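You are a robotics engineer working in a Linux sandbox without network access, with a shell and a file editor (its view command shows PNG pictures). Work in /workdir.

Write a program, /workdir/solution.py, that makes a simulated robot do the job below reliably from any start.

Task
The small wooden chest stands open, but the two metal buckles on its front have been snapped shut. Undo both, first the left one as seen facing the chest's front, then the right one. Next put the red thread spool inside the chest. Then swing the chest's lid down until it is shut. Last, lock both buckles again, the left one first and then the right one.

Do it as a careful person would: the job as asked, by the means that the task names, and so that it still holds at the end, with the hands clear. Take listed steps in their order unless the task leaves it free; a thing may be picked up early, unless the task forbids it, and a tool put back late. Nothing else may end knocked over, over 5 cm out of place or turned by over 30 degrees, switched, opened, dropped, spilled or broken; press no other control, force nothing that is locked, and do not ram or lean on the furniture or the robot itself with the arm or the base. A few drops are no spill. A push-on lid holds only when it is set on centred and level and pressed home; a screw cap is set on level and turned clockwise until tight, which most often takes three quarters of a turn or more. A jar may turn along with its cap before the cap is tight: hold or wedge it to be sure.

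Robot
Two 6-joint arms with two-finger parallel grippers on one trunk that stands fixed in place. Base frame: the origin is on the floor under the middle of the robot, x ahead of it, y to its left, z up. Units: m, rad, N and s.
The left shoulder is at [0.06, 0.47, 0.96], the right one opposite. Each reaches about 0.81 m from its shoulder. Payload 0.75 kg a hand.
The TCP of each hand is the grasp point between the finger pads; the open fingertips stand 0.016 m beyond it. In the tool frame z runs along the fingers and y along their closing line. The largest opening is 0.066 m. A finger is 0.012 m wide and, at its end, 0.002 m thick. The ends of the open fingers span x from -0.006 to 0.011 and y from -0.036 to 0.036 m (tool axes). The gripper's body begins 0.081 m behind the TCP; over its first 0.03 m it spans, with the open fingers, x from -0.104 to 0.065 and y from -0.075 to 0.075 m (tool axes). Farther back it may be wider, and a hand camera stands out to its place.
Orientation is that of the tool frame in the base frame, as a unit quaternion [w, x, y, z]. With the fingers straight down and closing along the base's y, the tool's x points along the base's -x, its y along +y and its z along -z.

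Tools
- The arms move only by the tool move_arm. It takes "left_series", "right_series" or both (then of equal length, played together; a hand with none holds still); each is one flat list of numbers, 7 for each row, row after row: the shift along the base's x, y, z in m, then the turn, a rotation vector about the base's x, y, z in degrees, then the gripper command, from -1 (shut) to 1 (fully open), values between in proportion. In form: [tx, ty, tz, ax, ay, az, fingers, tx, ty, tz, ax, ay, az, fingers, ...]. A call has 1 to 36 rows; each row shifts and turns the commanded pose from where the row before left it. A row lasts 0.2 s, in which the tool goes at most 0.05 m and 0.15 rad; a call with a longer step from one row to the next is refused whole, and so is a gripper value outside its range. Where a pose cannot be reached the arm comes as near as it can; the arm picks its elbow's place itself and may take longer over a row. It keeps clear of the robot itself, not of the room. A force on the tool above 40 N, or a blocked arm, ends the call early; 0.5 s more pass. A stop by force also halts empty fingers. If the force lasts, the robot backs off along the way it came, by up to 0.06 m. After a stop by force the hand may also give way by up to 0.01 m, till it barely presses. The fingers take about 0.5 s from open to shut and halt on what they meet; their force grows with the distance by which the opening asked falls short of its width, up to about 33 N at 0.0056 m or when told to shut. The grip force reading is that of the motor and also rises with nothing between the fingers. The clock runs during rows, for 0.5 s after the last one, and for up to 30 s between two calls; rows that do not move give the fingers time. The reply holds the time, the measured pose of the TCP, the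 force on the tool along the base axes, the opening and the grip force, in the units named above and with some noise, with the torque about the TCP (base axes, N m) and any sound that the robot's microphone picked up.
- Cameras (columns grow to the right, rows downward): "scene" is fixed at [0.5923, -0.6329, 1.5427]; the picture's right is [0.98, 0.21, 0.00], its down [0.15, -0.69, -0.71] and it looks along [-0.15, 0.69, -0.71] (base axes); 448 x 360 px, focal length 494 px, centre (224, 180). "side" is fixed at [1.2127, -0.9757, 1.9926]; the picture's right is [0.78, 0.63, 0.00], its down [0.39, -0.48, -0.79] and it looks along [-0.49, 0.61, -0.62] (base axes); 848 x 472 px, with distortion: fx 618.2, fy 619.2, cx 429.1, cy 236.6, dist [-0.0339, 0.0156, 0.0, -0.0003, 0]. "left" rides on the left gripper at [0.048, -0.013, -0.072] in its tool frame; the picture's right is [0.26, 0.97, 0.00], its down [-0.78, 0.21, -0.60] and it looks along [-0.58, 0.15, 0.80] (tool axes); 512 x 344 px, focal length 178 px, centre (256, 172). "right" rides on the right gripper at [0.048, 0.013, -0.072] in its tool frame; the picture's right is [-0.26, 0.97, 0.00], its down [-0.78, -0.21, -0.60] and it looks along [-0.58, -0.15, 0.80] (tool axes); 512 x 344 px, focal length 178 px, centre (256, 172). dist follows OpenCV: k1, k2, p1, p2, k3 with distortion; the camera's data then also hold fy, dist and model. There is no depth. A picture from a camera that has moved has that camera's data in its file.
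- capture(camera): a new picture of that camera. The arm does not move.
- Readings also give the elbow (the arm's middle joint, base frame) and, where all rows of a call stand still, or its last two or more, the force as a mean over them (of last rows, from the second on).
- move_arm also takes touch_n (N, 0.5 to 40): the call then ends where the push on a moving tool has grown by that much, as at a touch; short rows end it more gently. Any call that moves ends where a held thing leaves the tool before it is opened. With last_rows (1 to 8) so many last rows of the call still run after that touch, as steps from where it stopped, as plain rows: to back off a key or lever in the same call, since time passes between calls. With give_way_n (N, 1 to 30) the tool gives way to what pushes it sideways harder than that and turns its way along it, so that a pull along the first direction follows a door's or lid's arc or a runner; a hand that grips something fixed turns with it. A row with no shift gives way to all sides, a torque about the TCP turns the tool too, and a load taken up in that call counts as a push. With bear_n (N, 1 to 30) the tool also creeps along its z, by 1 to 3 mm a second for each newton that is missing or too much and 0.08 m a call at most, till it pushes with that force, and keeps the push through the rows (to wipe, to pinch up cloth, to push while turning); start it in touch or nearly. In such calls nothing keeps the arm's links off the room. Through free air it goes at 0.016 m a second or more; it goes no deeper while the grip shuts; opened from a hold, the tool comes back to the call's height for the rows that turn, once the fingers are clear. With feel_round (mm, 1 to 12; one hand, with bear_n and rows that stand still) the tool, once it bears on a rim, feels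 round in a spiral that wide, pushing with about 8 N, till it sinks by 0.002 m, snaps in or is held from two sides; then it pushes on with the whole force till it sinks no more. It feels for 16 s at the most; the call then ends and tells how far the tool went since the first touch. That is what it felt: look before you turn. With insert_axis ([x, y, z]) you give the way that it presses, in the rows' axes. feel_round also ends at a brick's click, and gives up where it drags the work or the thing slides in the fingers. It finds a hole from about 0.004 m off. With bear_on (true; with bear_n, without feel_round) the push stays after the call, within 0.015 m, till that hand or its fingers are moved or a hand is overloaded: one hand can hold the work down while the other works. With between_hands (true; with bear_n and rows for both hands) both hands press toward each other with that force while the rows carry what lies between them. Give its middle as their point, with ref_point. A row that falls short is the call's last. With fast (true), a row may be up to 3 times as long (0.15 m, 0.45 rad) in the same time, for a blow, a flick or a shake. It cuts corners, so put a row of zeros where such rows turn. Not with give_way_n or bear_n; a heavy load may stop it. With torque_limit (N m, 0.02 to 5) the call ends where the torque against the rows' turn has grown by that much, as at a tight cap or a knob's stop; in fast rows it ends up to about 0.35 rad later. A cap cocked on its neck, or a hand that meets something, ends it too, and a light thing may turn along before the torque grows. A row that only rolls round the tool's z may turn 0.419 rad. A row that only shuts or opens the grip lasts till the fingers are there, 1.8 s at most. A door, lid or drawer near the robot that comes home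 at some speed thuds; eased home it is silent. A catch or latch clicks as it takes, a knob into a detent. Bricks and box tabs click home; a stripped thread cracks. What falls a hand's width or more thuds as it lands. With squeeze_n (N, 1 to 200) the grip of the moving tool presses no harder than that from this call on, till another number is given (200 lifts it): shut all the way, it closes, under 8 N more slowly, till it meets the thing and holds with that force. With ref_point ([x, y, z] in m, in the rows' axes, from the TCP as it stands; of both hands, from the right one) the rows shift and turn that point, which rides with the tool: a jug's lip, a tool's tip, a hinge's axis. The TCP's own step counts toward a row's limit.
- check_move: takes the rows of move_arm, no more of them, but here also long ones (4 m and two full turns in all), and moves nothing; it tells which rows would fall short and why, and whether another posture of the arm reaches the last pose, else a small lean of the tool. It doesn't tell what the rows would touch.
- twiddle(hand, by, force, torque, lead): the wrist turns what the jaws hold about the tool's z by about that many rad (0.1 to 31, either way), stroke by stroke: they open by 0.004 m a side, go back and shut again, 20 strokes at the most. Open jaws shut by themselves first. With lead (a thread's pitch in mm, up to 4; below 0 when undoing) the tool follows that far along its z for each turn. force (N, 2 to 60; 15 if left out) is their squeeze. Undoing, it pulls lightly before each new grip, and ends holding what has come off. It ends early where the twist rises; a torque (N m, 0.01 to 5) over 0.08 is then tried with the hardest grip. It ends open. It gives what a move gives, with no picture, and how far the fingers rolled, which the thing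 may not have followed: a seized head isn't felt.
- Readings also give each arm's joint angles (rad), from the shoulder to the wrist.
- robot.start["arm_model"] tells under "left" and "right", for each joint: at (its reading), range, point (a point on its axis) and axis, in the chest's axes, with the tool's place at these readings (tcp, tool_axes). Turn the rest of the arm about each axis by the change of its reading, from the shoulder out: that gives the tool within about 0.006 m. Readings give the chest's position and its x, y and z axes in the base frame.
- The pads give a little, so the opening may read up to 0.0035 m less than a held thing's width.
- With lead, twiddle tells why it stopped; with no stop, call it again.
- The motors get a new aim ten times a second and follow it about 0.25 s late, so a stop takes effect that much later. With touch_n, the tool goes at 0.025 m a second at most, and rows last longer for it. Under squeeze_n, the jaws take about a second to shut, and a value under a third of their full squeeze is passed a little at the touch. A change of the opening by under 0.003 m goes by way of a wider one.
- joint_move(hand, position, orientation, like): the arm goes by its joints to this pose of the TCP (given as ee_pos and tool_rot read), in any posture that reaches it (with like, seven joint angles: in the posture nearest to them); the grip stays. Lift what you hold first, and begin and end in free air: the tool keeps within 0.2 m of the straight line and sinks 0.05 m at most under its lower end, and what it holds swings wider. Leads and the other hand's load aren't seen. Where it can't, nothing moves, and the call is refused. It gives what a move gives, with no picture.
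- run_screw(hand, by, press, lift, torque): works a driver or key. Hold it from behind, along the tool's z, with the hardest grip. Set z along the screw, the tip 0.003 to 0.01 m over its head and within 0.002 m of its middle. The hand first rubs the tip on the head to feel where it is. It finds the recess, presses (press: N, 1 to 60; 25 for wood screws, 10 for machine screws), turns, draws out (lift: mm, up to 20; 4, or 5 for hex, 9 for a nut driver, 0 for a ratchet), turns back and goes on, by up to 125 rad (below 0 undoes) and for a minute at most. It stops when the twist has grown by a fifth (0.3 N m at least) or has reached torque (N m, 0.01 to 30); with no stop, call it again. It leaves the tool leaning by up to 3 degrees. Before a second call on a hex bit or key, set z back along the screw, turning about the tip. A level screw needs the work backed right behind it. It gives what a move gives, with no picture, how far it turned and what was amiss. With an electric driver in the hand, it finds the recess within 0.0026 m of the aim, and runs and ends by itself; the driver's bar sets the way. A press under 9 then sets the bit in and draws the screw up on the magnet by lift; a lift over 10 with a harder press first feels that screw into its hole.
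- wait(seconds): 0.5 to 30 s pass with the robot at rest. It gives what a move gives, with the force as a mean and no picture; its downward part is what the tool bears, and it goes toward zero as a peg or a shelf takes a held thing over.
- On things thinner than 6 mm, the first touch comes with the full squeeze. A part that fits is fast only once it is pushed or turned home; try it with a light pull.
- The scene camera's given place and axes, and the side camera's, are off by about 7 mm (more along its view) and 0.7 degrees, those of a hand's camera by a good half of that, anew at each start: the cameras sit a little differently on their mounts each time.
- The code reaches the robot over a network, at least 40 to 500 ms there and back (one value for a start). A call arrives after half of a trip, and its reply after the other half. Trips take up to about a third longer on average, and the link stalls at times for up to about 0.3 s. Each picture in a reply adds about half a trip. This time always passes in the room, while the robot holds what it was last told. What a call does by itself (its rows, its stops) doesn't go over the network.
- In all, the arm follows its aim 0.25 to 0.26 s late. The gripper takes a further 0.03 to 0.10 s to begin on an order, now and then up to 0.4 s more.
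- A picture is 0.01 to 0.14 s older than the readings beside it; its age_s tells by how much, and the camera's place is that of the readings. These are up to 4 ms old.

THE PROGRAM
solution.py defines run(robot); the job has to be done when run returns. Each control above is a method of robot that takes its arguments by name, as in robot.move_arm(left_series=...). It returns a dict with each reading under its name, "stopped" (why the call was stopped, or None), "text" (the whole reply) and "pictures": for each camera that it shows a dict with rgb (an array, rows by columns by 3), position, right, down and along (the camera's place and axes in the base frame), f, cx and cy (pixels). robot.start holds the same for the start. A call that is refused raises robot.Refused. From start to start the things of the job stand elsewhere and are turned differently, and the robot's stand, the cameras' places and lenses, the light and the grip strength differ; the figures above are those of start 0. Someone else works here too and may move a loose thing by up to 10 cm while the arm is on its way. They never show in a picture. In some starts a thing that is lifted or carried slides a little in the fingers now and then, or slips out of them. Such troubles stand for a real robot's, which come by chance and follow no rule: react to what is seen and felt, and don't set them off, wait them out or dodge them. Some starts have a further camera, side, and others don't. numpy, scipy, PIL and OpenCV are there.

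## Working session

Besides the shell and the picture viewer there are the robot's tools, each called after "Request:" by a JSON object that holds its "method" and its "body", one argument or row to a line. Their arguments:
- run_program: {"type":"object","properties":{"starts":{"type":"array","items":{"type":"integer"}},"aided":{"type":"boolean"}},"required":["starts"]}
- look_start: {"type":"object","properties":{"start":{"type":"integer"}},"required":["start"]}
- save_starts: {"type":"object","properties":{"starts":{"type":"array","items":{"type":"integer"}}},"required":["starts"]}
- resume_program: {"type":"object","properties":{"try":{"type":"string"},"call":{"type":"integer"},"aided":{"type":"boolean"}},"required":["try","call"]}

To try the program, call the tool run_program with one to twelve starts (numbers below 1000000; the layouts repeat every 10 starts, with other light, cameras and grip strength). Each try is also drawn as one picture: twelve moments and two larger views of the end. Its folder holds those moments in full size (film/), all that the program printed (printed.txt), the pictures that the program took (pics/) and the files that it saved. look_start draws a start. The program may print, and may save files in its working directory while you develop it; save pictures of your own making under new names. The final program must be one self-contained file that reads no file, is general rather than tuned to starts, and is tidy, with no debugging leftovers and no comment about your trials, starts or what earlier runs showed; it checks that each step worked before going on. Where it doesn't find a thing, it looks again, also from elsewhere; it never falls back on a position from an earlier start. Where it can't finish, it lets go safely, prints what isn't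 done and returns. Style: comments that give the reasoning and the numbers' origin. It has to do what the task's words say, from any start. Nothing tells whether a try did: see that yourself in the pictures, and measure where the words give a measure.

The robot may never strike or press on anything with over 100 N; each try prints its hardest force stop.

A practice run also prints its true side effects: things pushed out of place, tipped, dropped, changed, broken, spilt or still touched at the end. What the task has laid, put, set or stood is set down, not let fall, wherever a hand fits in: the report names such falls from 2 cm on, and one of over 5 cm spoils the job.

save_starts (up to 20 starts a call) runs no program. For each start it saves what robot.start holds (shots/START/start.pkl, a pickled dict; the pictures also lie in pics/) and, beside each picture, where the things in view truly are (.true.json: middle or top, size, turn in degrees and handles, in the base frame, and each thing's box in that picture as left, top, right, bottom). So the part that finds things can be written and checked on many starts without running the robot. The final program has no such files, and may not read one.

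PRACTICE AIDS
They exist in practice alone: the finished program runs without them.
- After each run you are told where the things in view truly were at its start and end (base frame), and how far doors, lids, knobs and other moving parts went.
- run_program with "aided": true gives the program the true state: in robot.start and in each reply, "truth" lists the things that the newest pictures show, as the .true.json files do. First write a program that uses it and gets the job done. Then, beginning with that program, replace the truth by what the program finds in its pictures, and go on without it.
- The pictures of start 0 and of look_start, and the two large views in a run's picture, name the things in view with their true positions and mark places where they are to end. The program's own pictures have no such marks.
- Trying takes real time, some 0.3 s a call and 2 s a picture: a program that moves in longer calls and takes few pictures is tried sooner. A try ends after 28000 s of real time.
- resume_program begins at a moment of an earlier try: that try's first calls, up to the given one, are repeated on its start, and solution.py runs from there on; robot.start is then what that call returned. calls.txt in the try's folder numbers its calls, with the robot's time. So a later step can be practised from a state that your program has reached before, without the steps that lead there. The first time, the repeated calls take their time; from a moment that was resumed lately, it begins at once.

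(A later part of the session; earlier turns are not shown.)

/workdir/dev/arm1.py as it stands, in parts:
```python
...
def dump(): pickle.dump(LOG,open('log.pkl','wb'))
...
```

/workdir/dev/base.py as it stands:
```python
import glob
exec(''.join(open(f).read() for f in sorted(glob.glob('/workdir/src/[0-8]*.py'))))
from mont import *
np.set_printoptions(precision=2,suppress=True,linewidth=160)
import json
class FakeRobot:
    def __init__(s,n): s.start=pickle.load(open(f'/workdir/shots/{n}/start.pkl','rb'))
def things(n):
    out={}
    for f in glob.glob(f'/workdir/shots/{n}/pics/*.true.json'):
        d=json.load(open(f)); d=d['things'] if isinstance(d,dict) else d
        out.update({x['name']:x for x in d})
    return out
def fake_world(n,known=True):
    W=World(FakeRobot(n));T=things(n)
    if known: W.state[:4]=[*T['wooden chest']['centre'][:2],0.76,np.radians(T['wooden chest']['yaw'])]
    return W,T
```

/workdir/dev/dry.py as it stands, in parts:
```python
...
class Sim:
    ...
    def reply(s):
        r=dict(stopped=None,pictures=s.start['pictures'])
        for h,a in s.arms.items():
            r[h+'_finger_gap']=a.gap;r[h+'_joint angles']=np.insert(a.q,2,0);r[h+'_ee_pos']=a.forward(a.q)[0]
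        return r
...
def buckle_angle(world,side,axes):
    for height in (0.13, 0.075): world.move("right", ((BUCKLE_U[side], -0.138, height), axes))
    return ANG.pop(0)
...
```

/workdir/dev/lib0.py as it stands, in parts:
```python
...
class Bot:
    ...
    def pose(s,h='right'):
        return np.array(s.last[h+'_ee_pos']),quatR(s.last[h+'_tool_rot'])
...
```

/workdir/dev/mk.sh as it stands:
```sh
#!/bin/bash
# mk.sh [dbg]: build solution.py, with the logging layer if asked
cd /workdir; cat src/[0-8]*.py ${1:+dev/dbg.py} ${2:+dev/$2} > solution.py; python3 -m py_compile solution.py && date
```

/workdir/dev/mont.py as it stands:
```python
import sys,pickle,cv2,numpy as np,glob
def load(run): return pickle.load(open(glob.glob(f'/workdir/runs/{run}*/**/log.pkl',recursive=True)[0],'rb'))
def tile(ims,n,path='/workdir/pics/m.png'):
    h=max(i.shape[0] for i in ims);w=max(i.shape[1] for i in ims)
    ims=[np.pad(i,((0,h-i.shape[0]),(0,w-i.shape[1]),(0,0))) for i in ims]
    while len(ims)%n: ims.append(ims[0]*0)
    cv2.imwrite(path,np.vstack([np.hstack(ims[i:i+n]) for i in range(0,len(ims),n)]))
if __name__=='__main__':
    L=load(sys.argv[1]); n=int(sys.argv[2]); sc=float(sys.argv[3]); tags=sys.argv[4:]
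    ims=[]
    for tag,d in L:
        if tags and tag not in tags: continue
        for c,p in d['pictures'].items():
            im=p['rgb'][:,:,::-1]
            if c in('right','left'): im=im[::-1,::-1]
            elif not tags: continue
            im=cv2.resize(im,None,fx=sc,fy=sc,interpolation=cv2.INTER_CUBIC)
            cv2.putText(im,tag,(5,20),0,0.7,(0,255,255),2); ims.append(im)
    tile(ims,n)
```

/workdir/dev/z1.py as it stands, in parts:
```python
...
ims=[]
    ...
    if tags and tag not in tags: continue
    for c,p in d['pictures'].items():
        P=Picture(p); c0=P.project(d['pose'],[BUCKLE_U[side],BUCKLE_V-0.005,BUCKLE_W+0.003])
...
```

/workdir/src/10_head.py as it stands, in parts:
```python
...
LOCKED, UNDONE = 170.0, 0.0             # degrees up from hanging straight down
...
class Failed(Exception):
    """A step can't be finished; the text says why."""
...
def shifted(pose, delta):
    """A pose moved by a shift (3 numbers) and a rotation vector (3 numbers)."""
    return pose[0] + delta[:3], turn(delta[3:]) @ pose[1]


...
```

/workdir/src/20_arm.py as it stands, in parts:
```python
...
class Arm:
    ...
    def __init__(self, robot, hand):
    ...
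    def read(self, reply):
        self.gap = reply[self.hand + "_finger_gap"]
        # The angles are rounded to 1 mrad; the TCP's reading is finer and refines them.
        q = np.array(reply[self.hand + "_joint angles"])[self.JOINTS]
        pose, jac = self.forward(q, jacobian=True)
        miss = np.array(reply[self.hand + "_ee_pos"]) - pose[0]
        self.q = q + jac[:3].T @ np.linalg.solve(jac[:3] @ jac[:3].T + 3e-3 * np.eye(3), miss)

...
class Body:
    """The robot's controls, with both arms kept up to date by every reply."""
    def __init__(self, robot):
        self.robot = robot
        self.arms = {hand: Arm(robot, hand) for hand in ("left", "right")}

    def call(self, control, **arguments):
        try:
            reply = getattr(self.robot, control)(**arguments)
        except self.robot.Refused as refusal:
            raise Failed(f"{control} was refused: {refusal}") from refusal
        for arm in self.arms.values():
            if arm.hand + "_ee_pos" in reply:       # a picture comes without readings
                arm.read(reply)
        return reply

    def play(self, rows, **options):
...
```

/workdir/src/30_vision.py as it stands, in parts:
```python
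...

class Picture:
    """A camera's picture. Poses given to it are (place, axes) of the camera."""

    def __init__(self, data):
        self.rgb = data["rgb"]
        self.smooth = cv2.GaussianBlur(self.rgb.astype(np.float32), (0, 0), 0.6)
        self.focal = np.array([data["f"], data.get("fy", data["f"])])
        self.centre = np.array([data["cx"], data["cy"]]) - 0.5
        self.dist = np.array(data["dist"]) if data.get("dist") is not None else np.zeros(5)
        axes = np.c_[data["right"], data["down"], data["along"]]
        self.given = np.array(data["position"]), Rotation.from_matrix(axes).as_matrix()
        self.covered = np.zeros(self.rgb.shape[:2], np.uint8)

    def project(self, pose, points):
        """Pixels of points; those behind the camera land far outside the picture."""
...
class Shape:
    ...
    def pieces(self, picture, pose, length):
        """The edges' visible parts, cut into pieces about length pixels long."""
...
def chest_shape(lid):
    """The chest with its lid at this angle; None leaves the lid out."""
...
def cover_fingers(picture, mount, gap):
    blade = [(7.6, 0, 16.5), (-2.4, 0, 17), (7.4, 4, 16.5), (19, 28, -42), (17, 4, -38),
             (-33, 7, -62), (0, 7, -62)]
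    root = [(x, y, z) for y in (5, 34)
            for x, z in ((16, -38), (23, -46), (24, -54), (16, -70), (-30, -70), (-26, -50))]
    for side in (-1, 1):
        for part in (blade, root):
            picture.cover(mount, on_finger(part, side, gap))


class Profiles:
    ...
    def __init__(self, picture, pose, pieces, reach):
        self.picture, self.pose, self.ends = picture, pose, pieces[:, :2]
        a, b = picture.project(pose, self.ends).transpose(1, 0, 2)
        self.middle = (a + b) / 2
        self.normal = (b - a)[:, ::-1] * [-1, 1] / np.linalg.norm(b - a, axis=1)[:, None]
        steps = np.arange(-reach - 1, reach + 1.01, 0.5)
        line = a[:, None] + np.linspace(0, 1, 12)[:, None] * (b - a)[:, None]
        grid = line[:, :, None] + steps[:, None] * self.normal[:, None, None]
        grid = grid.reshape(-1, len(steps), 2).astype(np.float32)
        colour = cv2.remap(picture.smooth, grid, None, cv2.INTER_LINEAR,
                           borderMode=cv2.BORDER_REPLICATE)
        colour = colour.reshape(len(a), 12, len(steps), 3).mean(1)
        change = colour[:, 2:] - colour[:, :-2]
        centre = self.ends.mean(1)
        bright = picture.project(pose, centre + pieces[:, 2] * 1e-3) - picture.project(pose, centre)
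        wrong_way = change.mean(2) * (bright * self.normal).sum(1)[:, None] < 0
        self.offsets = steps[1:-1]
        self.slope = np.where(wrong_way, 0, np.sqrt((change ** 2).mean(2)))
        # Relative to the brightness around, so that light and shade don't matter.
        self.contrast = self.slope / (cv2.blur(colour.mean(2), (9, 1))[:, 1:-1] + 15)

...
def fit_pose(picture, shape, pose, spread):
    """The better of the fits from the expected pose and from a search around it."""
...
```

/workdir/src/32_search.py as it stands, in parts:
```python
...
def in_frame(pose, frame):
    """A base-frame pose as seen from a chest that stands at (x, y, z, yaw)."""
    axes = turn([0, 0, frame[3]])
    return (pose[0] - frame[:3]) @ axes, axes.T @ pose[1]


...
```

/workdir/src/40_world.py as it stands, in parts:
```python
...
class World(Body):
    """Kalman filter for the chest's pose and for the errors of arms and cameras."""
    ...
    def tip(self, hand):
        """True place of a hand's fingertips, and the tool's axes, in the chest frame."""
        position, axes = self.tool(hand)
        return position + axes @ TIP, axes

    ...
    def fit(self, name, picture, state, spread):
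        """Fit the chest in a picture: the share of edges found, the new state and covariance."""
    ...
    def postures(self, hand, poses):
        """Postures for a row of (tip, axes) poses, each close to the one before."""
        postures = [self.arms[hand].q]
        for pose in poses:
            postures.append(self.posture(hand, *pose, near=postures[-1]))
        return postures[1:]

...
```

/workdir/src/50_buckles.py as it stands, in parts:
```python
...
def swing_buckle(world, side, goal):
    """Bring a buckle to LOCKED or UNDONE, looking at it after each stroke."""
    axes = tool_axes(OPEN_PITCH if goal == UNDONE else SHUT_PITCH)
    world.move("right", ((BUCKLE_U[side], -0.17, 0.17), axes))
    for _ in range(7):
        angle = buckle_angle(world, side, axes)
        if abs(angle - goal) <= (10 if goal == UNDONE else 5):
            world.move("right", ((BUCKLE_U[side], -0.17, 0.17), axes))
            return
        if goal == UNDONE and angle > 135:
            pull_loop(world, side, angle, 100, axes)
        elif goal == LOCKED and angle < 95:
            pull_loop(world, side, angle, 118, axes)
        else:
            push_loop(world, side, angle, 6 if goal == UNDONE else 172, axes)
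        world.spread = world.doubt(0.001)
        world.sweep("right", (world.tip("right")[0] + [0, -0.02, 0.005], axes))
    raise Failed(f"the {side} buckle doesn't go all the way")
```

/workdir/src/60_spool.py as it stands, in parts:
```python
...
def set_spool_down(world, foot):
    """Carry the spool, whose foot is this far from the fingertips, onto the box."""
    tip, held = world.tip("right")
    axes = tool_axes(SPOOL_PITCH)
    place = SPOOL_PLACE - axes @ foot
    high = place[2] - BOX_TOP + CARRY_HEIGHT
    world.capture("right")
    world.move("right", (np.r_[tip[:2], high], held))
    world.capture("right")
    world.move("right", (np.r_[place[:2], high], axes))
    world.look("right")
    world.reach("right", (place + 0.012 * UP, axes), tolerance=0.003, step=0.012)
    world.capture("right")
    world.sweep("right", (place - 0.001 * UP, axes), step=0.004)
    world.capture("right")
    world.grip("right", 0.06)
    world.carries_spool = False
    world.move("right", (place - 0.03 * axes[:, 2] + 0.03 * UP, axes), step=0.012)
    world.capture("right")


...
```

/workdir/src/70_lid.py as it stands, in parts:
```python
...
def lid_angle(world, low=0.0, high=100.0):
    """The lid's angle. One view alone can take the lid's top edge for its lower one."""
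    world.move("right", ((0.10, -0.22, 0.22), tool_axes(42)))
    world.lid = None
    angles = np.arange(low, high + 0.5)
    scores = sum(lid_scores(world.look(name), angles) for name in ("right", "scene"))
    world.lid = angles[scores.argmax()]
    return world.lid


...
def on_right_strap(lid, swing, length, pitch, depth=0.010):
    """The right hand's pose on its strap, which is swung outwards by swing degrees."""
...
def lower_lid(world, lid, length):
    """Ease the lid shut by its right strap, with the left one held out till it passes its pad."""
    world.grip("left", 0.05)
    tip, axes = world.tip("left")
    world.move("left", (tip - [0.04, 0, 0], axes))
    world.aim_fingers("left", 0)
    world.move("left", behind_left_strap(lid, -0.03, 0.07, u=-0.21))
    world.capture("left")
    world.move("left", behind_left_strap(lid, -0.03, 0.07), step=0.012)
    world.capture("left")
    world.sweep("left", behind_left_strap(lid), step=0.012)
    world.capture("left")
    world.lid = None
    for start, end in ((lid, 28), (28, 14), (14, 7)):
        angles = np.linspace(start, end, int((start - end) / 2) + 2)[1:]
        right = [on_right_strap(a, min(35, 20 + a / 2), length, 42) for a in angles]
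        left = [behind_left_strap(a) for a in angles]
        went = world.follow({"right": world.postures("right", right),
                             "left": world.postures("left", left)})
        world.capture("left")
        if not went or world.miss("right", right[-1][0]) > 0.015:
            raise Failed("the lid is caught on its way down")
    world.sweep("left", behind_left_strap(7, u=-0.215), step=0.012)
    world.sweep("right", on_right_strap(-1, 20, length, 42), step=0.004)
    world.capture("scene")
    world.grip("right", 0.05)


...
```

View /workdir/runs/013_start0/film.png

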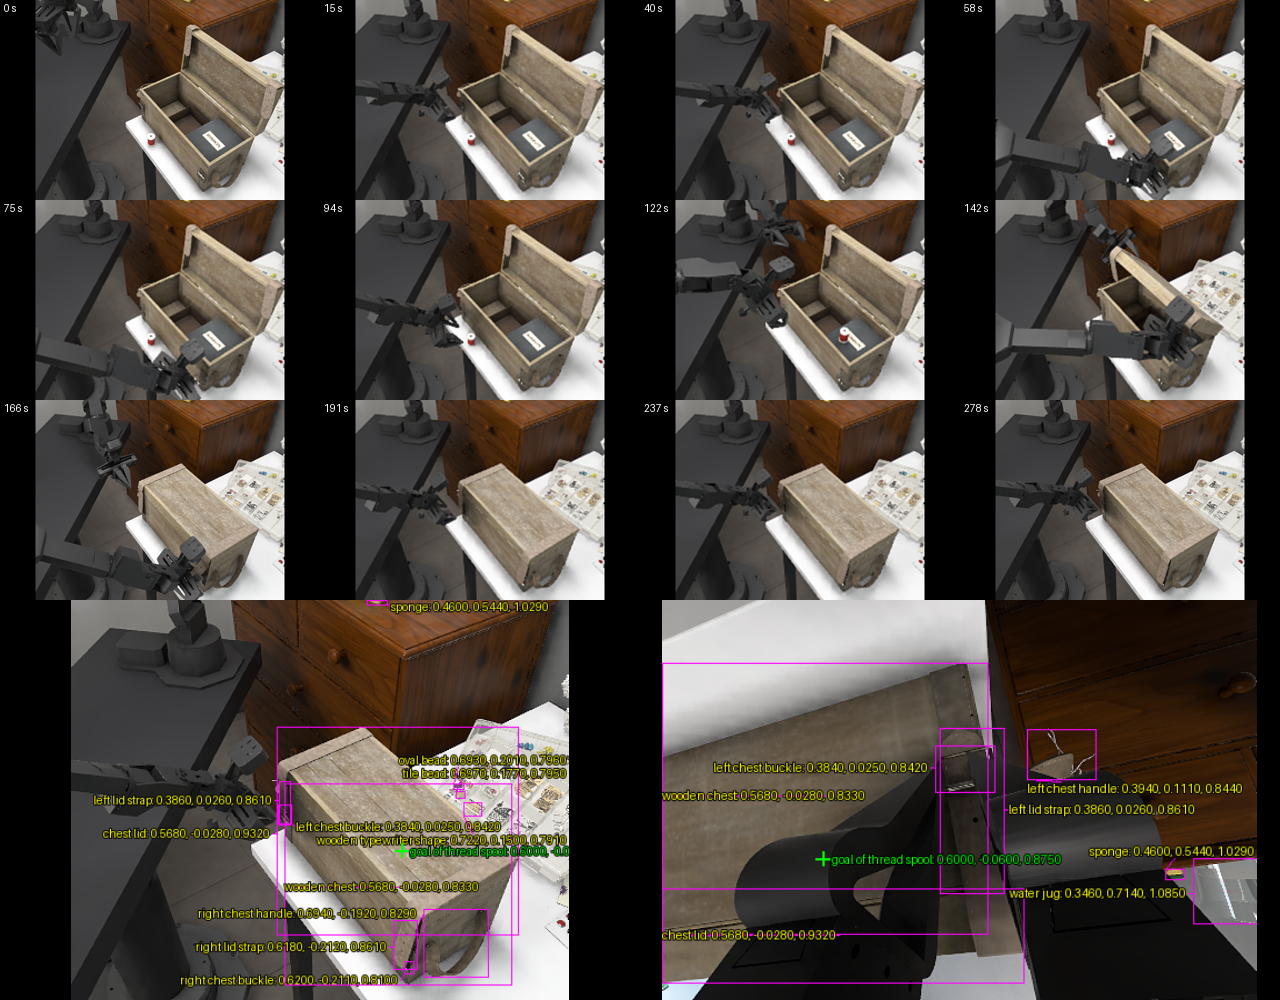

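```bash
cd /workdir/dev; cat z1.py; cat > ov.py <<'E'
# overlay of fitted model: ov.py RUN ncols scale tags
from base import *
import sys
L=dict(load(sys.argv[1]));n=int(sys.argv[2]);sc=float(sys.argv[3]);ims=[]
for tag in sys.argv[4:]:
    d=L[tag];c=list(d['pictures'])[0];p=Picture(d['pictures'][c]);p.covered=d['covered']
    im=cv2.resize(p.rgb[:,:,::-1],None,fx=sc,fy=sc,interpolation=cv2.INTER_CUBIC)
    for a,b,_ in chest_shape(d['lid']).pieces(p,d['pose'],12):
        x=(p.project(d['pose'],[(a+b)/2])[0]+0.5)*sc-0.5;cv2.circle(im,tuple(np.round(x).astype(int).tolist()),1,(0,255,0),-1)
    if c in('right','left'): im=im[::-1,::-1].copy()
    cv2.putText(im,'%s %.2f'%(tag,d['found']),(5,20),0,0.7,(0,255,255),2);ims.append(im)
tile(ims,n)
E
python3 ov.py 013_start12 1 2 1 2
```

```text
import sys
exec(''.join(open('/workdir/src/'+f).read() for f in ['10_head.py','20_arm.py','30_vision.py','40_world.py']))
from mont import *
L=load(sys.argv[1]); side=sys.argv[2]; tags=sys.argv[3:]
ims=[]
for tag,d in L:
    if tags and tag not in tags: continue
    for c,p in d['pictures'].items():
        P=Picture(p); c0=P.project(d['pose'],[BUCKLE_U[side],BUCKLE_V-0.005,BUCKLE_W+0.003])
        dist=np.linalg.norm(d['pose'][0]-[BUCKLE_U[side],BUCKLE_V,BUCKLE_W])
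        half=P.focal[0]*0.042/dist; S=384
        k=2*half/S
        M=np.array([[-k,0,c0[0]+half],[0,-k,c0[1]+half]])
        im=cv2.warpAffine(p['rgb'][:,:,::-1].copy(),M,(S,S),flags=cv2.INTER_CUBIC|cv2.WARP_INVERSE_MAP)
        im=(255*(im/255.)**0.6).astype(np.uint8)
        cv2.putText(im,tag+' %s'%d['truth'].get(side+' chest buckle',{}).get('now'),(5,20),0,0.7,(0,255,255),2); ims.append(im)
tile(ims,4)
```

View /workdir/pics/m.png

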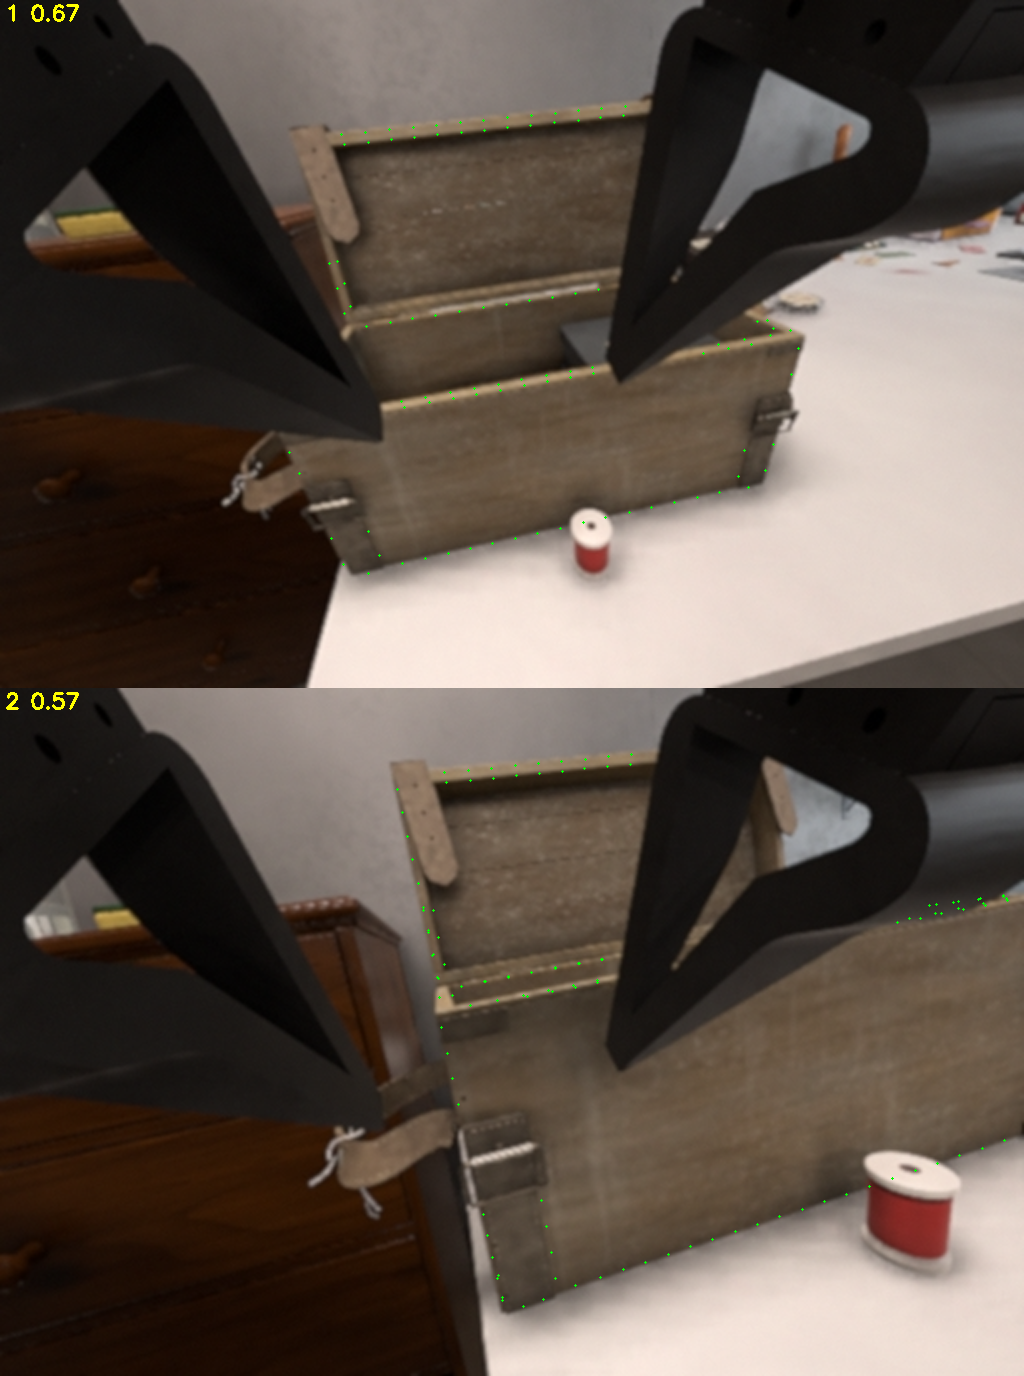

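```bash
cd /workdir/dev; export OMP_NUM_THREADS=1; cat > b1.py <<'E'
from base import *
def blur_of(rgb):
    grey=rgb.astype(np.float32).mean(2)
    def g(s):
        x=cv2.GaussianBlur(grey,(0,0),s);return np.hypot(*np.gradient(x))
    a,b=g(0.6),g(2.0)
    m=(b>np.percentile(b,97))&(a>=cv2.dilate(a,np.ones((3,3),np.uint8))*0.85)
    R=np.median(a[m]/b[m])
    return np.sqrt(max((4-R*R*.36)/(R*R-1),0)),R
for n in range(20):
    st=FakeRobot(n).start
    print(n,{c:'%.2f'%blur_of(p['rgb'])[0] for c,p in st['pictures'].items()})
for run in ('013_start0','013_start12','013_start15'):
    print(run,[ '%.2f'%blur_of(d['pictures']['right']['rgb'])[0] for t,d in load(run) if 'right' in d['pictures']][:30])
E
python3 -u b1.py; grep -v "joints allow a turn about the tool's z of: \[[-0-9., ]*\]\"\]$" ../runs/013_start15/printed.txt | head -40 | cut -c1-200; tail -12 ../runs/013_start15/calls.txt | cut -c1-900
```

```text
0 {'scene': '0.45', 'right': '0.52', 'left': '0.69', 'side': '0.66'}
1 {'scene': '0.28', 'right': '0.46', 'left': '0.93', 'side': '0.60'}
2 {'scene': '0.57', 'right': '0.47', 'left': '0.92', 'side': '0.57'}
3 {'scene': '0.66', 'right': '0.77', 'left': '0.56', 'side': '0.56'}
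4 {'scene': '0.58', 'right': '0.70', 'left': '0.50', 'side': '0.55'}
5 {'scene': '0.39', 'right': '0.66', 'left': '0.67', 'side': '0.83'}
6 {'scene': '0.59', 'right': '0.62', 'left': '0.37', 'side': '0.56'}
7 {'scene': '0.67', 'right': '0.47', 'left': '0.36', 'side': '0.74'}
8 {'scene': '0.46', 'right': '0.54', 'left': '0.34', 'side': '0.72'}
9 {'scene': '0.49', 'right': '0.46', 'left': '0.59', 'side': '0.50'}
10 {'scene': '0.66', 'right': '0.88', 'left': '0.67', 'side': '0.55'}
11 {'scene': '0.52', 'right': '0.45', 'left': '0.67', 'side': '0.61'}
12 {'scene': '0.42', 'right': '1.09', 'left': '0.54', 'side': '0.60'}
13 {'scene': '0.57', 'right': '0.75', 'left': '0.99', 'side': '0.54'}
14 {'scene': '0.64', 'right': '0.97', 'left': '0.65', 'side': '0.50'}
15 {'scene': '0.69', 'right': '0.87', 'left': '0.60', 'side': '0.57'}
16 {'scene': '0.59', 'right': '0.56', 'left': '0.56', 'side': '0.67'}
17 {'scene': '0.59', 'right': '0.67', 'left': '0.94', 'side': '0.76'}
18 {'scene': '0.52', 'right': '0.73', 'left': '0.64', 'side': '0.71'}
19 {'scene': '0.30', 'right': '0.56', 'left': '0.78', 'side': '0.51'}
013_start0 ['0.56', '0.59', '0.63', '0.59', '0.58', '0.61', '0.61', '0.58', '0.61', '0.55', '0.56', '0.56', '0.54', '0.56', '0.56', '0.54', '0.55', '0.53', '0.58', '0.56', '0.56', '0.54', '0.62', '0.60', '0.56', '0.54', '0.53', '0.51', '0.54', '0.58']
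013_start12 ['1.10', '1.13']
013_start15 ['0.78', '0.82', '0.84', '0.78', '0.82', '0.85', '0.83', '0.82', '0.85', '0.78', '0.80', '0.78']
0 c2 t1 search scene | L=95 LB=170 LLS=88 RB=170 C(0.565 -0.029 -45)
      fit 0.77 [-384.5  310.9 -752.9]
1 c4 t8 find_chest right tip [ -51.6 -190.1  211.4] gap 66.0 | L=95 LB=170 LLS=88 RB=170 RLS=88 C(0.565 -0.029 -45)
      fit 0.83 [-6.9 -9.3 -1.2]
2 c7 t12 buckle_angle right tip [-166.8 -136.5  133.5] gap 66.0 | L=95 LB=170 LLS=88 RB=170 C(0.565 -0.029 -45)
      fit 0.72 [-0.   1.6 -2.1]
3 c9 t14 buckle_angle right tip [-164.  -138.3   74. ] gap 66.0 | L=95 LB=170 LLS=88 RB=170 C(0.565 -0.029 -45)
      fit 0.84 [-0.5  0.2  0.3]
  = buckle_angle ['left'] 168.0
4 c11 t16 line_up right tip [-166.  -107.1   84.1] gap 49.8 | L=95 LB=170 LLS=88 RB=170 C(0.565 -0.029 -45)
      fit 0.81 [ 0.3  0.1 -0.3]
      pinch at [-166.3  -93.8   77.3] gap 37.4
  = pull_loop ['left', np.float64(168.0), 100] None
5 c18 t26 buckle_angle right tip [-167.5 -138.3  130.1] gap 66.3 | L=95 LB=111 LLS=88 RB=170 C(0.565 -0.029 -45)
      fit 0.75 [ 0.4 -1.2  0.2]
6 c20 t28 buckle_angle right tip [-169.5 -138.3   77.1] gap 66.3 | L=95 LB=111 LLS=88 RB=170 C(0.565 -0.029 -45)
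      fit 0.75 [-0.3  0.4 -0.4]
  = buckle_angle ['left'] 110.0
7 c22 t31 line_up right tip [-166.9 -124.9   85.4] gap 50.0 | L=95 LB=111 LLS=88 RB=170 C(0.565 -0.029 -45)
      fit 0.81 [0.4 0.2 0.4]
  = push_loop ['left', np.float64(110.0), 6] None
8 c28 t40 buckle_angle right tip [-165.9 -138.4  129.7] gap 65.7 | L=95 LB=1 LLS=88 RB=170 C(0.565 -0.028 -45)
      fit 0.79 [-0.1 -1.  -0. ]
9 c30 t42 buckle_angle right tip [-166.7 -139.3   75.6] gap 65.7 | L=95 LB=1 LLS=88 RB=170 C(0.565 -0.028 -45)
      fit 0.82 [ 0.2  0.4 -0.1]
  = buckle_angle ['left'] 2.0
10 c34 t49 buckle_angle right tip [ 166.7 -137.2  129.9] gap 65.7 | L=95 LB=1 LLS=88 RB=170 RLS=88 C(0.565 -0.028 -45)
      fit 0.73 [-0.1  0.9  0.6]
11 c36 t51 buckle_angle right tip [ 167.1 -136.5   76.3] gap 65.7 | L=95 LB=1 LLS=88 RB=170 RLS=88 C(0.565 -0.028 -45)
      fit 0.83 [-1.1 -0.5 -0.7]
  = buckle_angle ['right'] 169.0
12 c38 t53 line_up right tip [ 164.9 -110.3   83. ] gap 49.9 | L=95 LB=1 RB=170 RLS=88 C(0.565 -0.028 -45)
      fit 0.84 [0.2 0.2 0.1]
Traceback (most recent call last):
  File "solution.py", line 1193, in run
    try: _run(robot)
         ~~~~^^^^^^^
  File "solution.py", line 1128, in run
    swing_buckle(world, "right", UNDONE)
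    ~~~~~~~~~~~~^^^^^^^^^^^^^^^^^^^^^^^^
31 43.9 s move_arm
32 47.5 s move_arm
33 49.1 s move_arm
34 49.3 s capture
35 51.1 s move_arm
36 51.4 s capture
37 53.0 s move_arm
38 53.2 s capture
39 55.3 s move_arm
40 56.3 s move_arm
41 57.4 s move_arm
42 58.5 s move_arm
```

```bash
cd /workdir/dev; ls ../runs/013_start15 ../runs/013_start15/film; python3 ov.py 013_start15 2 1.5 10 11 12;  python3 - <<'E'
from base import *
for r in ('013_start15','013_start0'):
    d=dict(load(r))['12'];print(d['q']['right'],d['state'][4:10]*1000,d['mounts']['right'][0]*1000)
E
```

```text
../runs/013_start15:
calls.txt
film
film.png
log.pkl
pics
printed.txt
solution.py

../runs/013_start15/film:
00_0s.png
01_1s.png
02_9s.png
03_15s.png
04_21s.png
05_26s.png
06_33s.png
07_38s.png
08_44s.png
09_49s.png
10_55s.png
11_59s.png
[ 0.33  0.61  1.54  0.77  0.43 -1.14] [-3.49 -8.45  7.73 23.46 -0.15 38.78] [ 49.2   15.4  -74.41]
[ 0.31  0.64  1.49  0.76  0.5  -1.08] [  0.75  -6.72   1.83  -7.44 -39.01   7.82] [ 47.55  13.86 -74.32]
```

View /workdir/runs/013_start15/film.png

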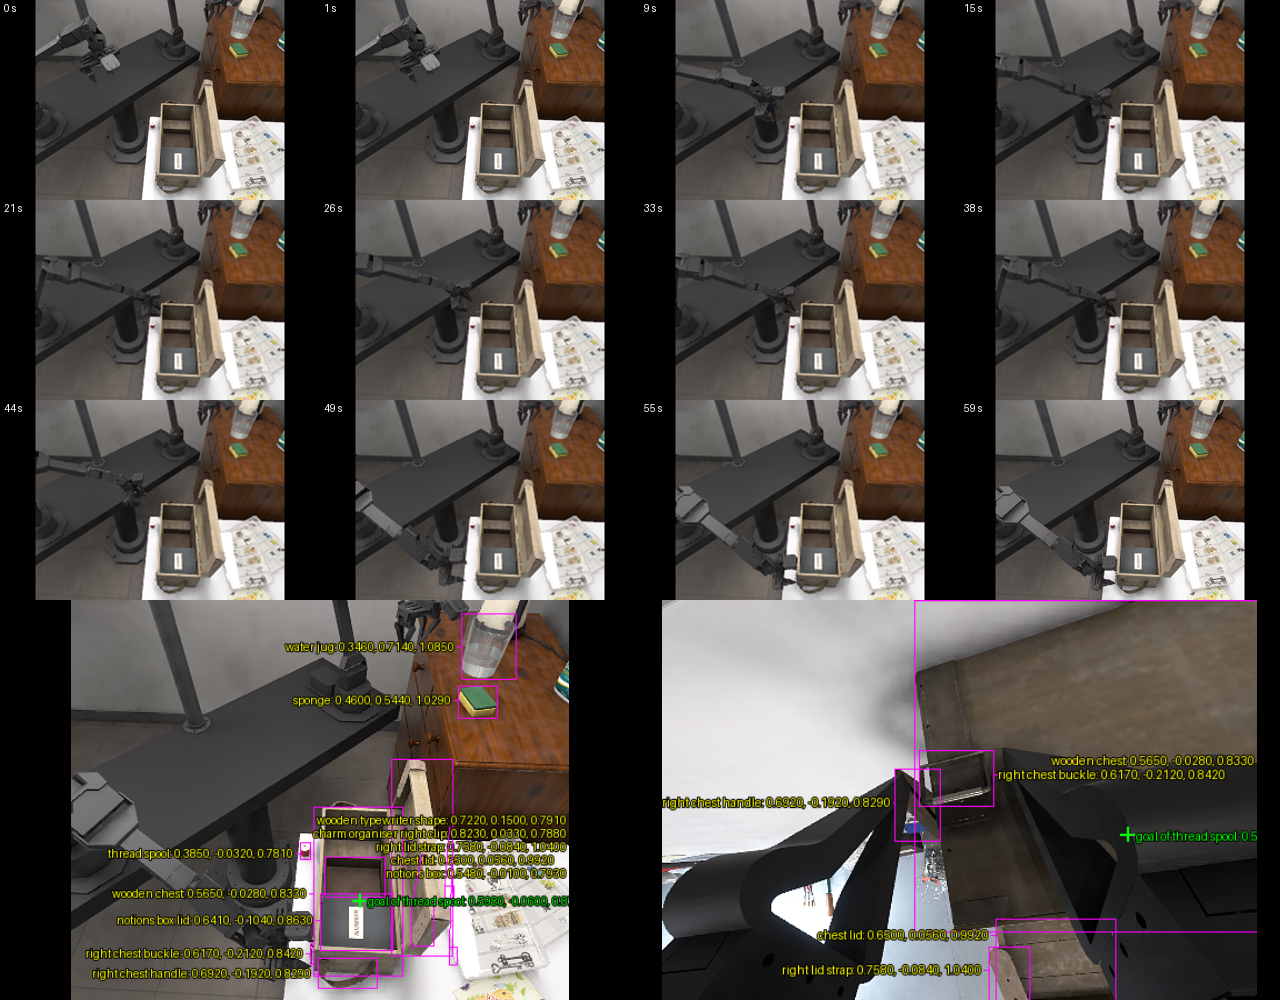

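```bash
cd /workdir/dev; export OMP_NUM_THREADS=1; cat > cv.py <<'E'
from base import *
import sys
ims=[]
for run,tag in (('013_start12','2'),('013_start0','4'),('013_start0','22'),('013_start0','27'),('013_start0','33'),('013_start0','3')):
    d=dict(load(run))[tag];c=list(d['pictures'])[0];p=Picture(d['pictures'][c]);cover_fingers(p,d['mounts'][c],d['gap'][c])
    im=(255*(p.rgb[:,:,::-1]/255.)**0.6).astype(np.uint8).copy()
    cs,_=cv2.findContours(p.covered,cv2.RETR_LIST,cv2.CHAIN_APPROX_NONE);cv2.drawContours(im,cs,-1,(0,255,0),1)
    ims.append(im[::-1,::-1].copy())
tile(ims,2)
E
python3 cv.py
```

```text
(no output)
```

View /workdir/pics/m.png

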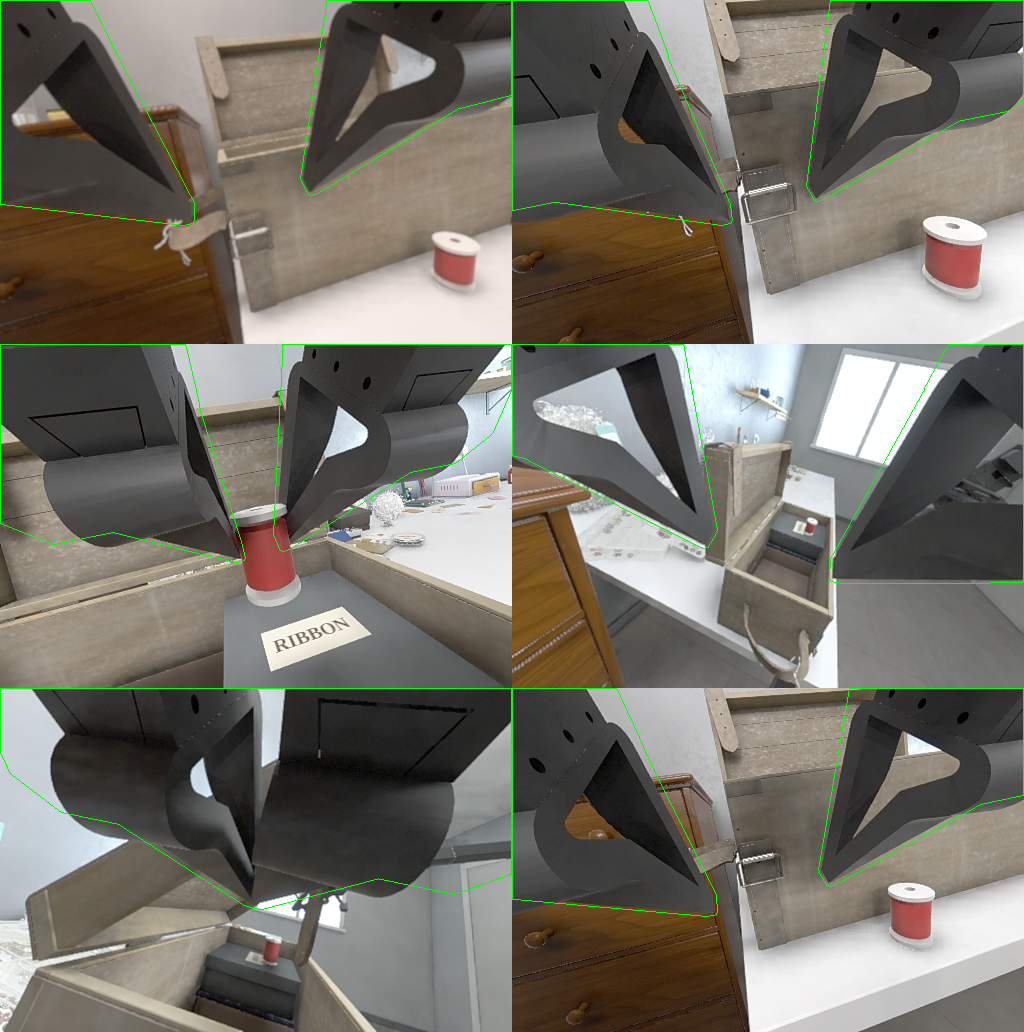

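```bash
cd /workdir; export OMP_NUM_THREADS=1; python3 - <<'E'
p='src/30_vision.py';s=open(p).read()
s=s.replace('''class Picture:
''','''def softness(rgb):
    """How many times wider a picture's edges are than a sharp camera's (1 to about 1.5).

    Smoothing by 2 pixels leaves a sharp edge 0.45 of its slope, and a soft one more.
    """
    grey = rgb.astype(np.float32).mean(2)
    fine, coarse = (np.hypot(*np.gradient(cv2.GaussianBlur(grey, (0, 0), s))) for s in (0.6, 2))
    crests = (coarse > np.percentile(coarse, 97)) & (fine > 0.85 * cv2.dilate(fine, None))
    return max(1.0, np.median(coarse[crests] / fine[crests]) / 0.39)


class Picture:
''')
s=s.replace('''        self.focal = np''','''        self.softness = softness(self.rgb)
        self.focal = np''')
s=s.replace('''        self.contrast = self.slope / (cv2.blur(colour.mean(2), (9, 1))[:, 1:-1] + 15)''','''        around = cv2.blur(colour.mean(2), (9, 1))[:, 1:-1] + 15
        self.contrast = picture.softness * self.slope / around''')
s=s.replace("((16, -38), (23, -46), (24, -54),","((17, -38), (25, -45), (26, -54),")
open(p,'w').write(s)
E
cd dev; cat > b2.py <<'E'
from base import *
for run,n in (('013_start12',12),('013_start15',15),('013_start0',0)):
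    out=[]
    for t,d in load(run)[:14]:
        c=list(d['pictures'])[0];p=Picture(d['pictures'][c])
        if c in d['mounts']: cover_fingers(p,d['mounts'][c],d['gap'][c])
        sp=np.diag([.003]*3+[.01]*3)**2
        f=fit_pose(p,chest_shape(d['lid']),d['pose'],sp)
        # wrong poses
        w=[]
        for k in range(3):
            r=np.random.default_rng(k).normal(size=2);r*=0.05/np.linalg.norm(r)
            w.append(fit_pose(p,chest_shape(d['lid']),shifted(d['pose'],np.r_[r,0,0,0,0]),sp)[2])
        out.append('%.2f:%.2f>%.2f(%.2f)'%(p.softness,d['found'],f[2],max(w)))
    print(run,out)
E
python3 -u b2.py
```

```text
013_start12 ['1.00:0.80>0.80(0.63)', '1.41:0.67>0.72(0.32)', '1.43:0.57>0.71(0.38)']
013_start15 ['1.10:0.77>0.78(0.62)', '1.18:0.83>0.85(0.37)', '1.20:0.72>0.79(0.38)', '1.22:0.84>0.87(0.36)', '1.18:0.81>0.84(0.34)', '1.21:0.75>0.81(0.38)', '1.23:0.75>0.78(0.35)', '1.22:0.81>0.84(0.32)', '1.21:0.79>0.83(0.39)', '1.22:0.82>0.84(0.34)', '1.17:0.73>0.81(0.38)', '1.19:0.83>0.88(0.27)', '1.18:0.84>0.87(0.37)']
013_start0 ['1.00:0.78>0.78(0.58)', '1.01:0.80>0.81(0.35)', '1.03:0.79>0.80(0.40)', '1.06:0.87>0.89(0.37)', '1.03:0.86>0.87(0.32)', '1.03:0.77>0.82(0.38)', '1.05:0.88>0.89(0.37)', '1.05:0.87>0.88(0.34)', '1.03:0.82>0.82(0.39)', '1.05:0.83>0.85(0.36)', '1.00:0.83>0.83(0.43)', '1.01:0.86>0.88(0.32)', '1.01:0.88>0.88(0.39)', '1.00:0.82>0.82(0.43)']
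```

```bash
cd /workdir; python3 - <<'E'
p='src/30_vision.py';s=open(p).read()
s=s.replace("leaves a sharp edge 0.45 of","leaves a sharp edge 0.39 of")
open(p,'w').write(s)

p='src/20_arm.py';s=open(p).read()
s=s.replace('''for hand in ("left", "right")}

    def call''','''for hand in ("left", "right")}
        self.clicks = 0

    def call''')
s=s.replace('''                arm.read(reply)
        return reply''','''                arm.read(reply)
        self.clicks += "click" in reply.get("text", "")
        return reply''')
open(p,'w').write(s)

p='src/50_buckles.py';s=open(p).read()
s=s.replace('''    for _ in range(7):
        angle = buckle_angle(world, side, axes)
        if abs(angle - goal) <= (10 if goal == UNDONE else 5):
''','''    clicks = world.clicks
    for _ in range(7):
        angle = buckle_angle(world, side, axes)
        # The angle is seen to within 8 degrees, so a click has to confirm the lock.
        if abs(angle - goal) <= (12 if goal == UNDONE or world.clicks > clicks else 2):
''')
open(p,'w').write(s)

p='src/70_lid.py';s=open(p).read()
s=s.replace("on_right_strap(-1, 20, length, 42), step=0.004)","on_right_strap(-1, 20, length, 42), step=0.0015)")
s=s.replace('''        world.capture("left")
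''','').replace('''    world.capture("left")
''','').replace('''    world.capture("scene")
''','')
s=s.replace('''for name in ("right", "scene"))
''','''for name in ("right", "scene"))
''')
open(p,'w').write(s)
p='src/60_spool.py';s=open(p).read()
s=s.replace('''    world.capture("right")
''','')
open(p,'w').write(s)
E
cat > dev/dbg.py <<'E'



# ---- development aids
import pickle, sys, traceback, time, builtins
np.set_printoptions(precision=1,suppress=True,linewidth=200)
LOG=[];_F=open('dbg.txt','w')
def dprint(*a): builtins.print(*a,file=_F);_F.flush()
def print(*a): builtins.print(*a);dprint('PRINT',*a)
def _truth(rep):
    t=rep.get('truth') or []
    if isinstance(t,dict): t=t['things']
    return {x['name']:x for x in t}
_SKIP=('look','locate','capture','accept','call','play','follow','sweep','move','reach','g','<genexpr>','<listcomp>','grip','jump','<lambda>')
def _where():
    f=sys._getframe(2)
    while f:
        if f.f_code.co_name not in _SKIP: return f.f_code.co_name
        f=f.f_back
_call=Body.call
def call(self,control,**a):
    try: r=_call(self,control,**a)
    except Failed as e:
        dprint('   !!',control,e); raise
    self.last=r; self.ncall=getattr(self,'ncall',0)+1; self.t=r.get('time_s',getattr(self,'t',0))
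    odd=[l for l in r.get('text','').split('\n') if l.strip() and not any(l.startswith(p) for p in ('time_s','left_','right_','chest ','truth','right joints allow','left joints allow'))]
    if control!='capture' and (r['stopped'] or odd): dprint('   !',self.ncall,control,_where(),'t',r['time_s'],str(odd)[:300])
    return r
Body.call=call
_follow=Body.follow
def follow(self,postures,**o):
    q0={h:self.arms[h].q for h in postures};n=getattr(self,'ncall',0)
    r=_follow(self,postures,**o)
    for h,ps in postures.items():
        a=self.arms[h];q=a.q;a.q=ps[-1];want=self.tip(h)[0];a.q=q;tip=self.tip(h)[0]
        dprint('   > c%d %s %s to %s miss %s | dq %s err %s lag %s F %s gap %.1f'%(self.ncall,_where(),h[0],want*1000,(tip-want)*1000,np.round((ps[-1]-q0[h])*1000).astype(int),np.round((q-ps[-1])*1000).astype(int),np.round(a.lag*1000).astype(int),np.round(self.last[h+'_wrist_force']).astype(int),a.gap*1000))
    return r
Body.follow=follow
_capture=World.capture
def capture(self,name):
    p=_capture(self,name);T=_truth(self.last)
    ang=' '.join(''.join(w[0] for w in k.replace('chest ','').split()).upper()+'=%.0f'%v['now'] for k,v in sorted(T.items()) if 'buckle' in k or k=='chest lid' or 'strap' in k)
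    d=dict(pictures=self.last['pictures'],truth=T,pose=p.pose,covered=p.covered,found=0,state=self.state.copy(),mounts=dict(self.mounts),q={h:a.q for h,a in self.arms.items()},gap={h:a.gap for h,a in self.arms.items()},lid=self.lid,tip={h:self.tip(h) for h in self.arms},where=_where())
    LOG.append((str(len(LOG)),d))
    s='%d c%d t%.0f %s %s'%(len(LOG)-1,self.ncall,self.t,d['where'],name)
    if name in self.arms: s+=' tip %s gap %.1f'%(self.tip(name)[0]*1000,self.arms[name].gap*1000)
    if 'wooden chest' in T:
        c=T['wooden chest'];s+=' | '+ang+' C(%.3f %.3f %.0f)'%(*c['centre'][:2],c['yaw'])
        if 'thread spool' in T: s+=' S%s tilt %s'%(in_frame((np.array(T['thread spool']['centre']),np.eye(3)),np.r_[c['centre'][:2],.76,np.radians(c['yaw'])])[0]*1000,T['thread spool'].get('tilt'))
    dprint(s);return p
World.capture=capture
_accept=World.accept
def accept(self,name,p,fit):
    before=self.tip(name)[0] if name in self.arms else p.pose[0]
    _accept(self,name,p,fit);d=LOG[-1][1];d.update(pose=p.pose,found=fit[0],state=self.state.copy(),tip={h:self.tip(h) for h in self.arms})
    dprint('      fit %.2f'%fit[0],((self.tip(name)[0] if name in self.arms else p.pose[0])-before)*1000);return p
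World.accept=accept
def _trace(n):
    f=globals().get(n)
    def g(*a,**k):
        r=f(*a,**k);dprint('  =',n,[x if isinstance(x,str) else round(float(x),3) for x in a if isinstance(x,(str,float,int))],r if not isinstance(r,tuple) else [np.round(np.array(x)*1000) for x in r]);return r
    globals()[n]=g
for _n in ('buckle_angle','lid_angle','spot_spool','pull_loop','push_loop','pick_spool','spool_in_hand'): _trace(_n)
_grip=Body.grip
def grip(self,hand,gap,**o):
    r=_grip(self,hand,gap,**o)
    if gap==0: dprint('      pinch at',self.tip(hand)[0]*1000,'gap %.1f'%(r*1000))
    return r
Body.grip=grip
_init=Failed.__init__
def _finit(self,*a):
    Exception.__init__(self,*a)
    if 'spool_grip' not in [f.name for f in traceback.extract_stack()]: dprint('   FAILED',*a,[f.name for f in traceback.extract_stack()[-6:-1]])
Failed.__init__=_finit
_run=run
def run(robot):
    t=time.process_time()
    try: _run(robot)
    except Exception as e: traceback.print_exc(file=_F);print('EXC',repr(e))
    finally: pickle.dump(LOG,open('log.pkl','wb'));dprint('cpu %.0f'%(time.process_time()-t))
E
dev/mk.sh dbg; cd dev; OMP_NUM_THREADS=1 python3 -u dry.py 2>&1 | tail -12
```

```text
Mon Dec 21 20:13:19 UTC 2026
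0 157s r:swing_buckle elbow>1.49 wrist 0.17 lim 0.51 | r:stow_spool elbow>1.18 wrist 0.30 lim 0.54 | l:tip_lid elbow>1.81 wrist 0.97 lim 0.59 | r:take_right_strap elbow>1.28 wrist 0.46 lim 0.61 | l:lower_lid elbow>2.05 wrist 0.35 lim 0.77 | r:lower_lid elbow>1.32 wrist 0.37 lim 0.61
1 156s r:swing_buckle elbow>1.21 wrist 0.21 lim 0.38 | r:stow_spool elbow>0.77 wrist 0.32 lim 0.34 | l:tip_lid elbow>1.79 wrist 0.97 lim 0.64 | r:take_right_strap elbow>0.94 wrist 0.45 lim 0.42 | l:lower_lid elbow>2.08 wrist 0.32 lim 0.77 | r:lower_lid elbow>1.01 wrist 0.39 lim 0.48
2 156s r:swing_buckle elbow>1.22 wrist 0.22 lim 0.38 | r:stow_spool elbow>0.77 wrist 0.25 lim 0.34 | l:tip_lid elbow>1.81 wrist 0.98 lim 0.63 | r:take_right_strap elbow>0.95 wrist 0.44 lim 0.43 | l:lower_lid elbow>2.10 wrist 0.32 lim 0.76 | r:lower_lid elbow>1.02 wrist 0.38 lim 0.49
3 157s r:swing_buckle elbow>1.19 wrist 0.22 lim 0.37 | r:stow_spool elbow>0.86 wrist 0.32 lim 0.38 | l:tip_lid elbow>2.08 wrist 1.05 lim 0.32 | r:take_right_strap elbow>1.13 wrist 0.30 lim 0.53 | l:lower_lid elbow>2.44 wrist 0.40 lim 0.45 | r:lower_lid elbow>1.19 wrist 0.23 lim 0.56
4 157s r:swing_buckle elbow>1.21 wrist 0.21 lim 0.38 | r:stow_spool elbow>0.77 wrist 0.33 lim 0.34 | l:tip_lid elbow>1.79 wrist 0.97 lim 0.64 | r:take_right_strap elbow>0.94 wrist 0.45 lim 0.42 | l:lower_lid elbow>2.08 wrist 0.32 lim 0.77 | r:lower_lid elbow>1.01 wrist 0.39 lim 0.48
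5 158s r:swing_buckle elbow>1.49 wrist 0.17 lim 0.51 | r:stow_spool elbow>1.18 wrist 0.25 lim 0.54 | l:tip_lid elbow>1.81 wrist 0.96 lim 0.59 | r:take_right_strap elbow>1.28 wrist 0.46 lim 0.61 | l:lower_lid elbow>2.05 wrist 0.35 lim 0.77 | r:lower_lid elbow>1.32 wrist 0.37 lim 0.61
6 156s r:swing_buckle elbow>1.49 wrist 0.17 lim 0.51 | r:stow_spool elbow>1.18 wrist 0.33 lim 0.54 | l:tip_lid elbow>1.81 wrist 0.97 lim 0.59 | r:take_right_strap elbow>1.28 wrist 0.46 lim 0.61 | l:lower_lid elbow>2.05 wrist 0.35 lim 0.77 | r:lower_lid elbow>1.32 wrist 0.37 lim 0.61
7 157s r:swing_buckle elbow>1.49 wrist 0.17 lim 0.51 | r:stow_spool elbow>1.18 wrist 0.27 lim 0.54 | l:tip_lid elbow>1.81 wrist 0.97 lim 0.59 | r:take_right_strap elbow>1.28 wrist 0.46 lim 0.61 | l:lower_lid elbow>2.05 wrist 0.35 lim 0.77 | r:lower_lid elbow>1.32 wrist 0.37 lim 0.61
8 157s r:swing_buckle elbow>1.46 wrist 0.18 lim 0.50 | r:stow_spool elbow>1.28 wrist 0.31 lim 0.59 | l:tip_lid elbow>2.09 wrist 1.04 lim 0.26 | r:take_right_strap elbow>1.47 wrist 0.25 lim 0.72 | l:lower_lid elbow>2.41 wrist 0.45 lim 0.42 | r:lower_lid elbow>1.51 wrist 0.19 lim 0.70
9 157s r:swing_buckle elbow>1.49 wrist 0.17 lim 0.51 | r:stow_spool elbow>1.18 wrist 0.31 lim 0.53 | l:tip_lid elbow>1.81 wrist 0.97 lim 0.59 | r:take_right_strap elbow>1.28 wrist 0.45 lim 0.61 | l:lower_lid elbow>2.06 wrist 0.35 lim 0.77 | r:lower_lid elbow>1.32 wrist 0.36 lim 0.61
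```

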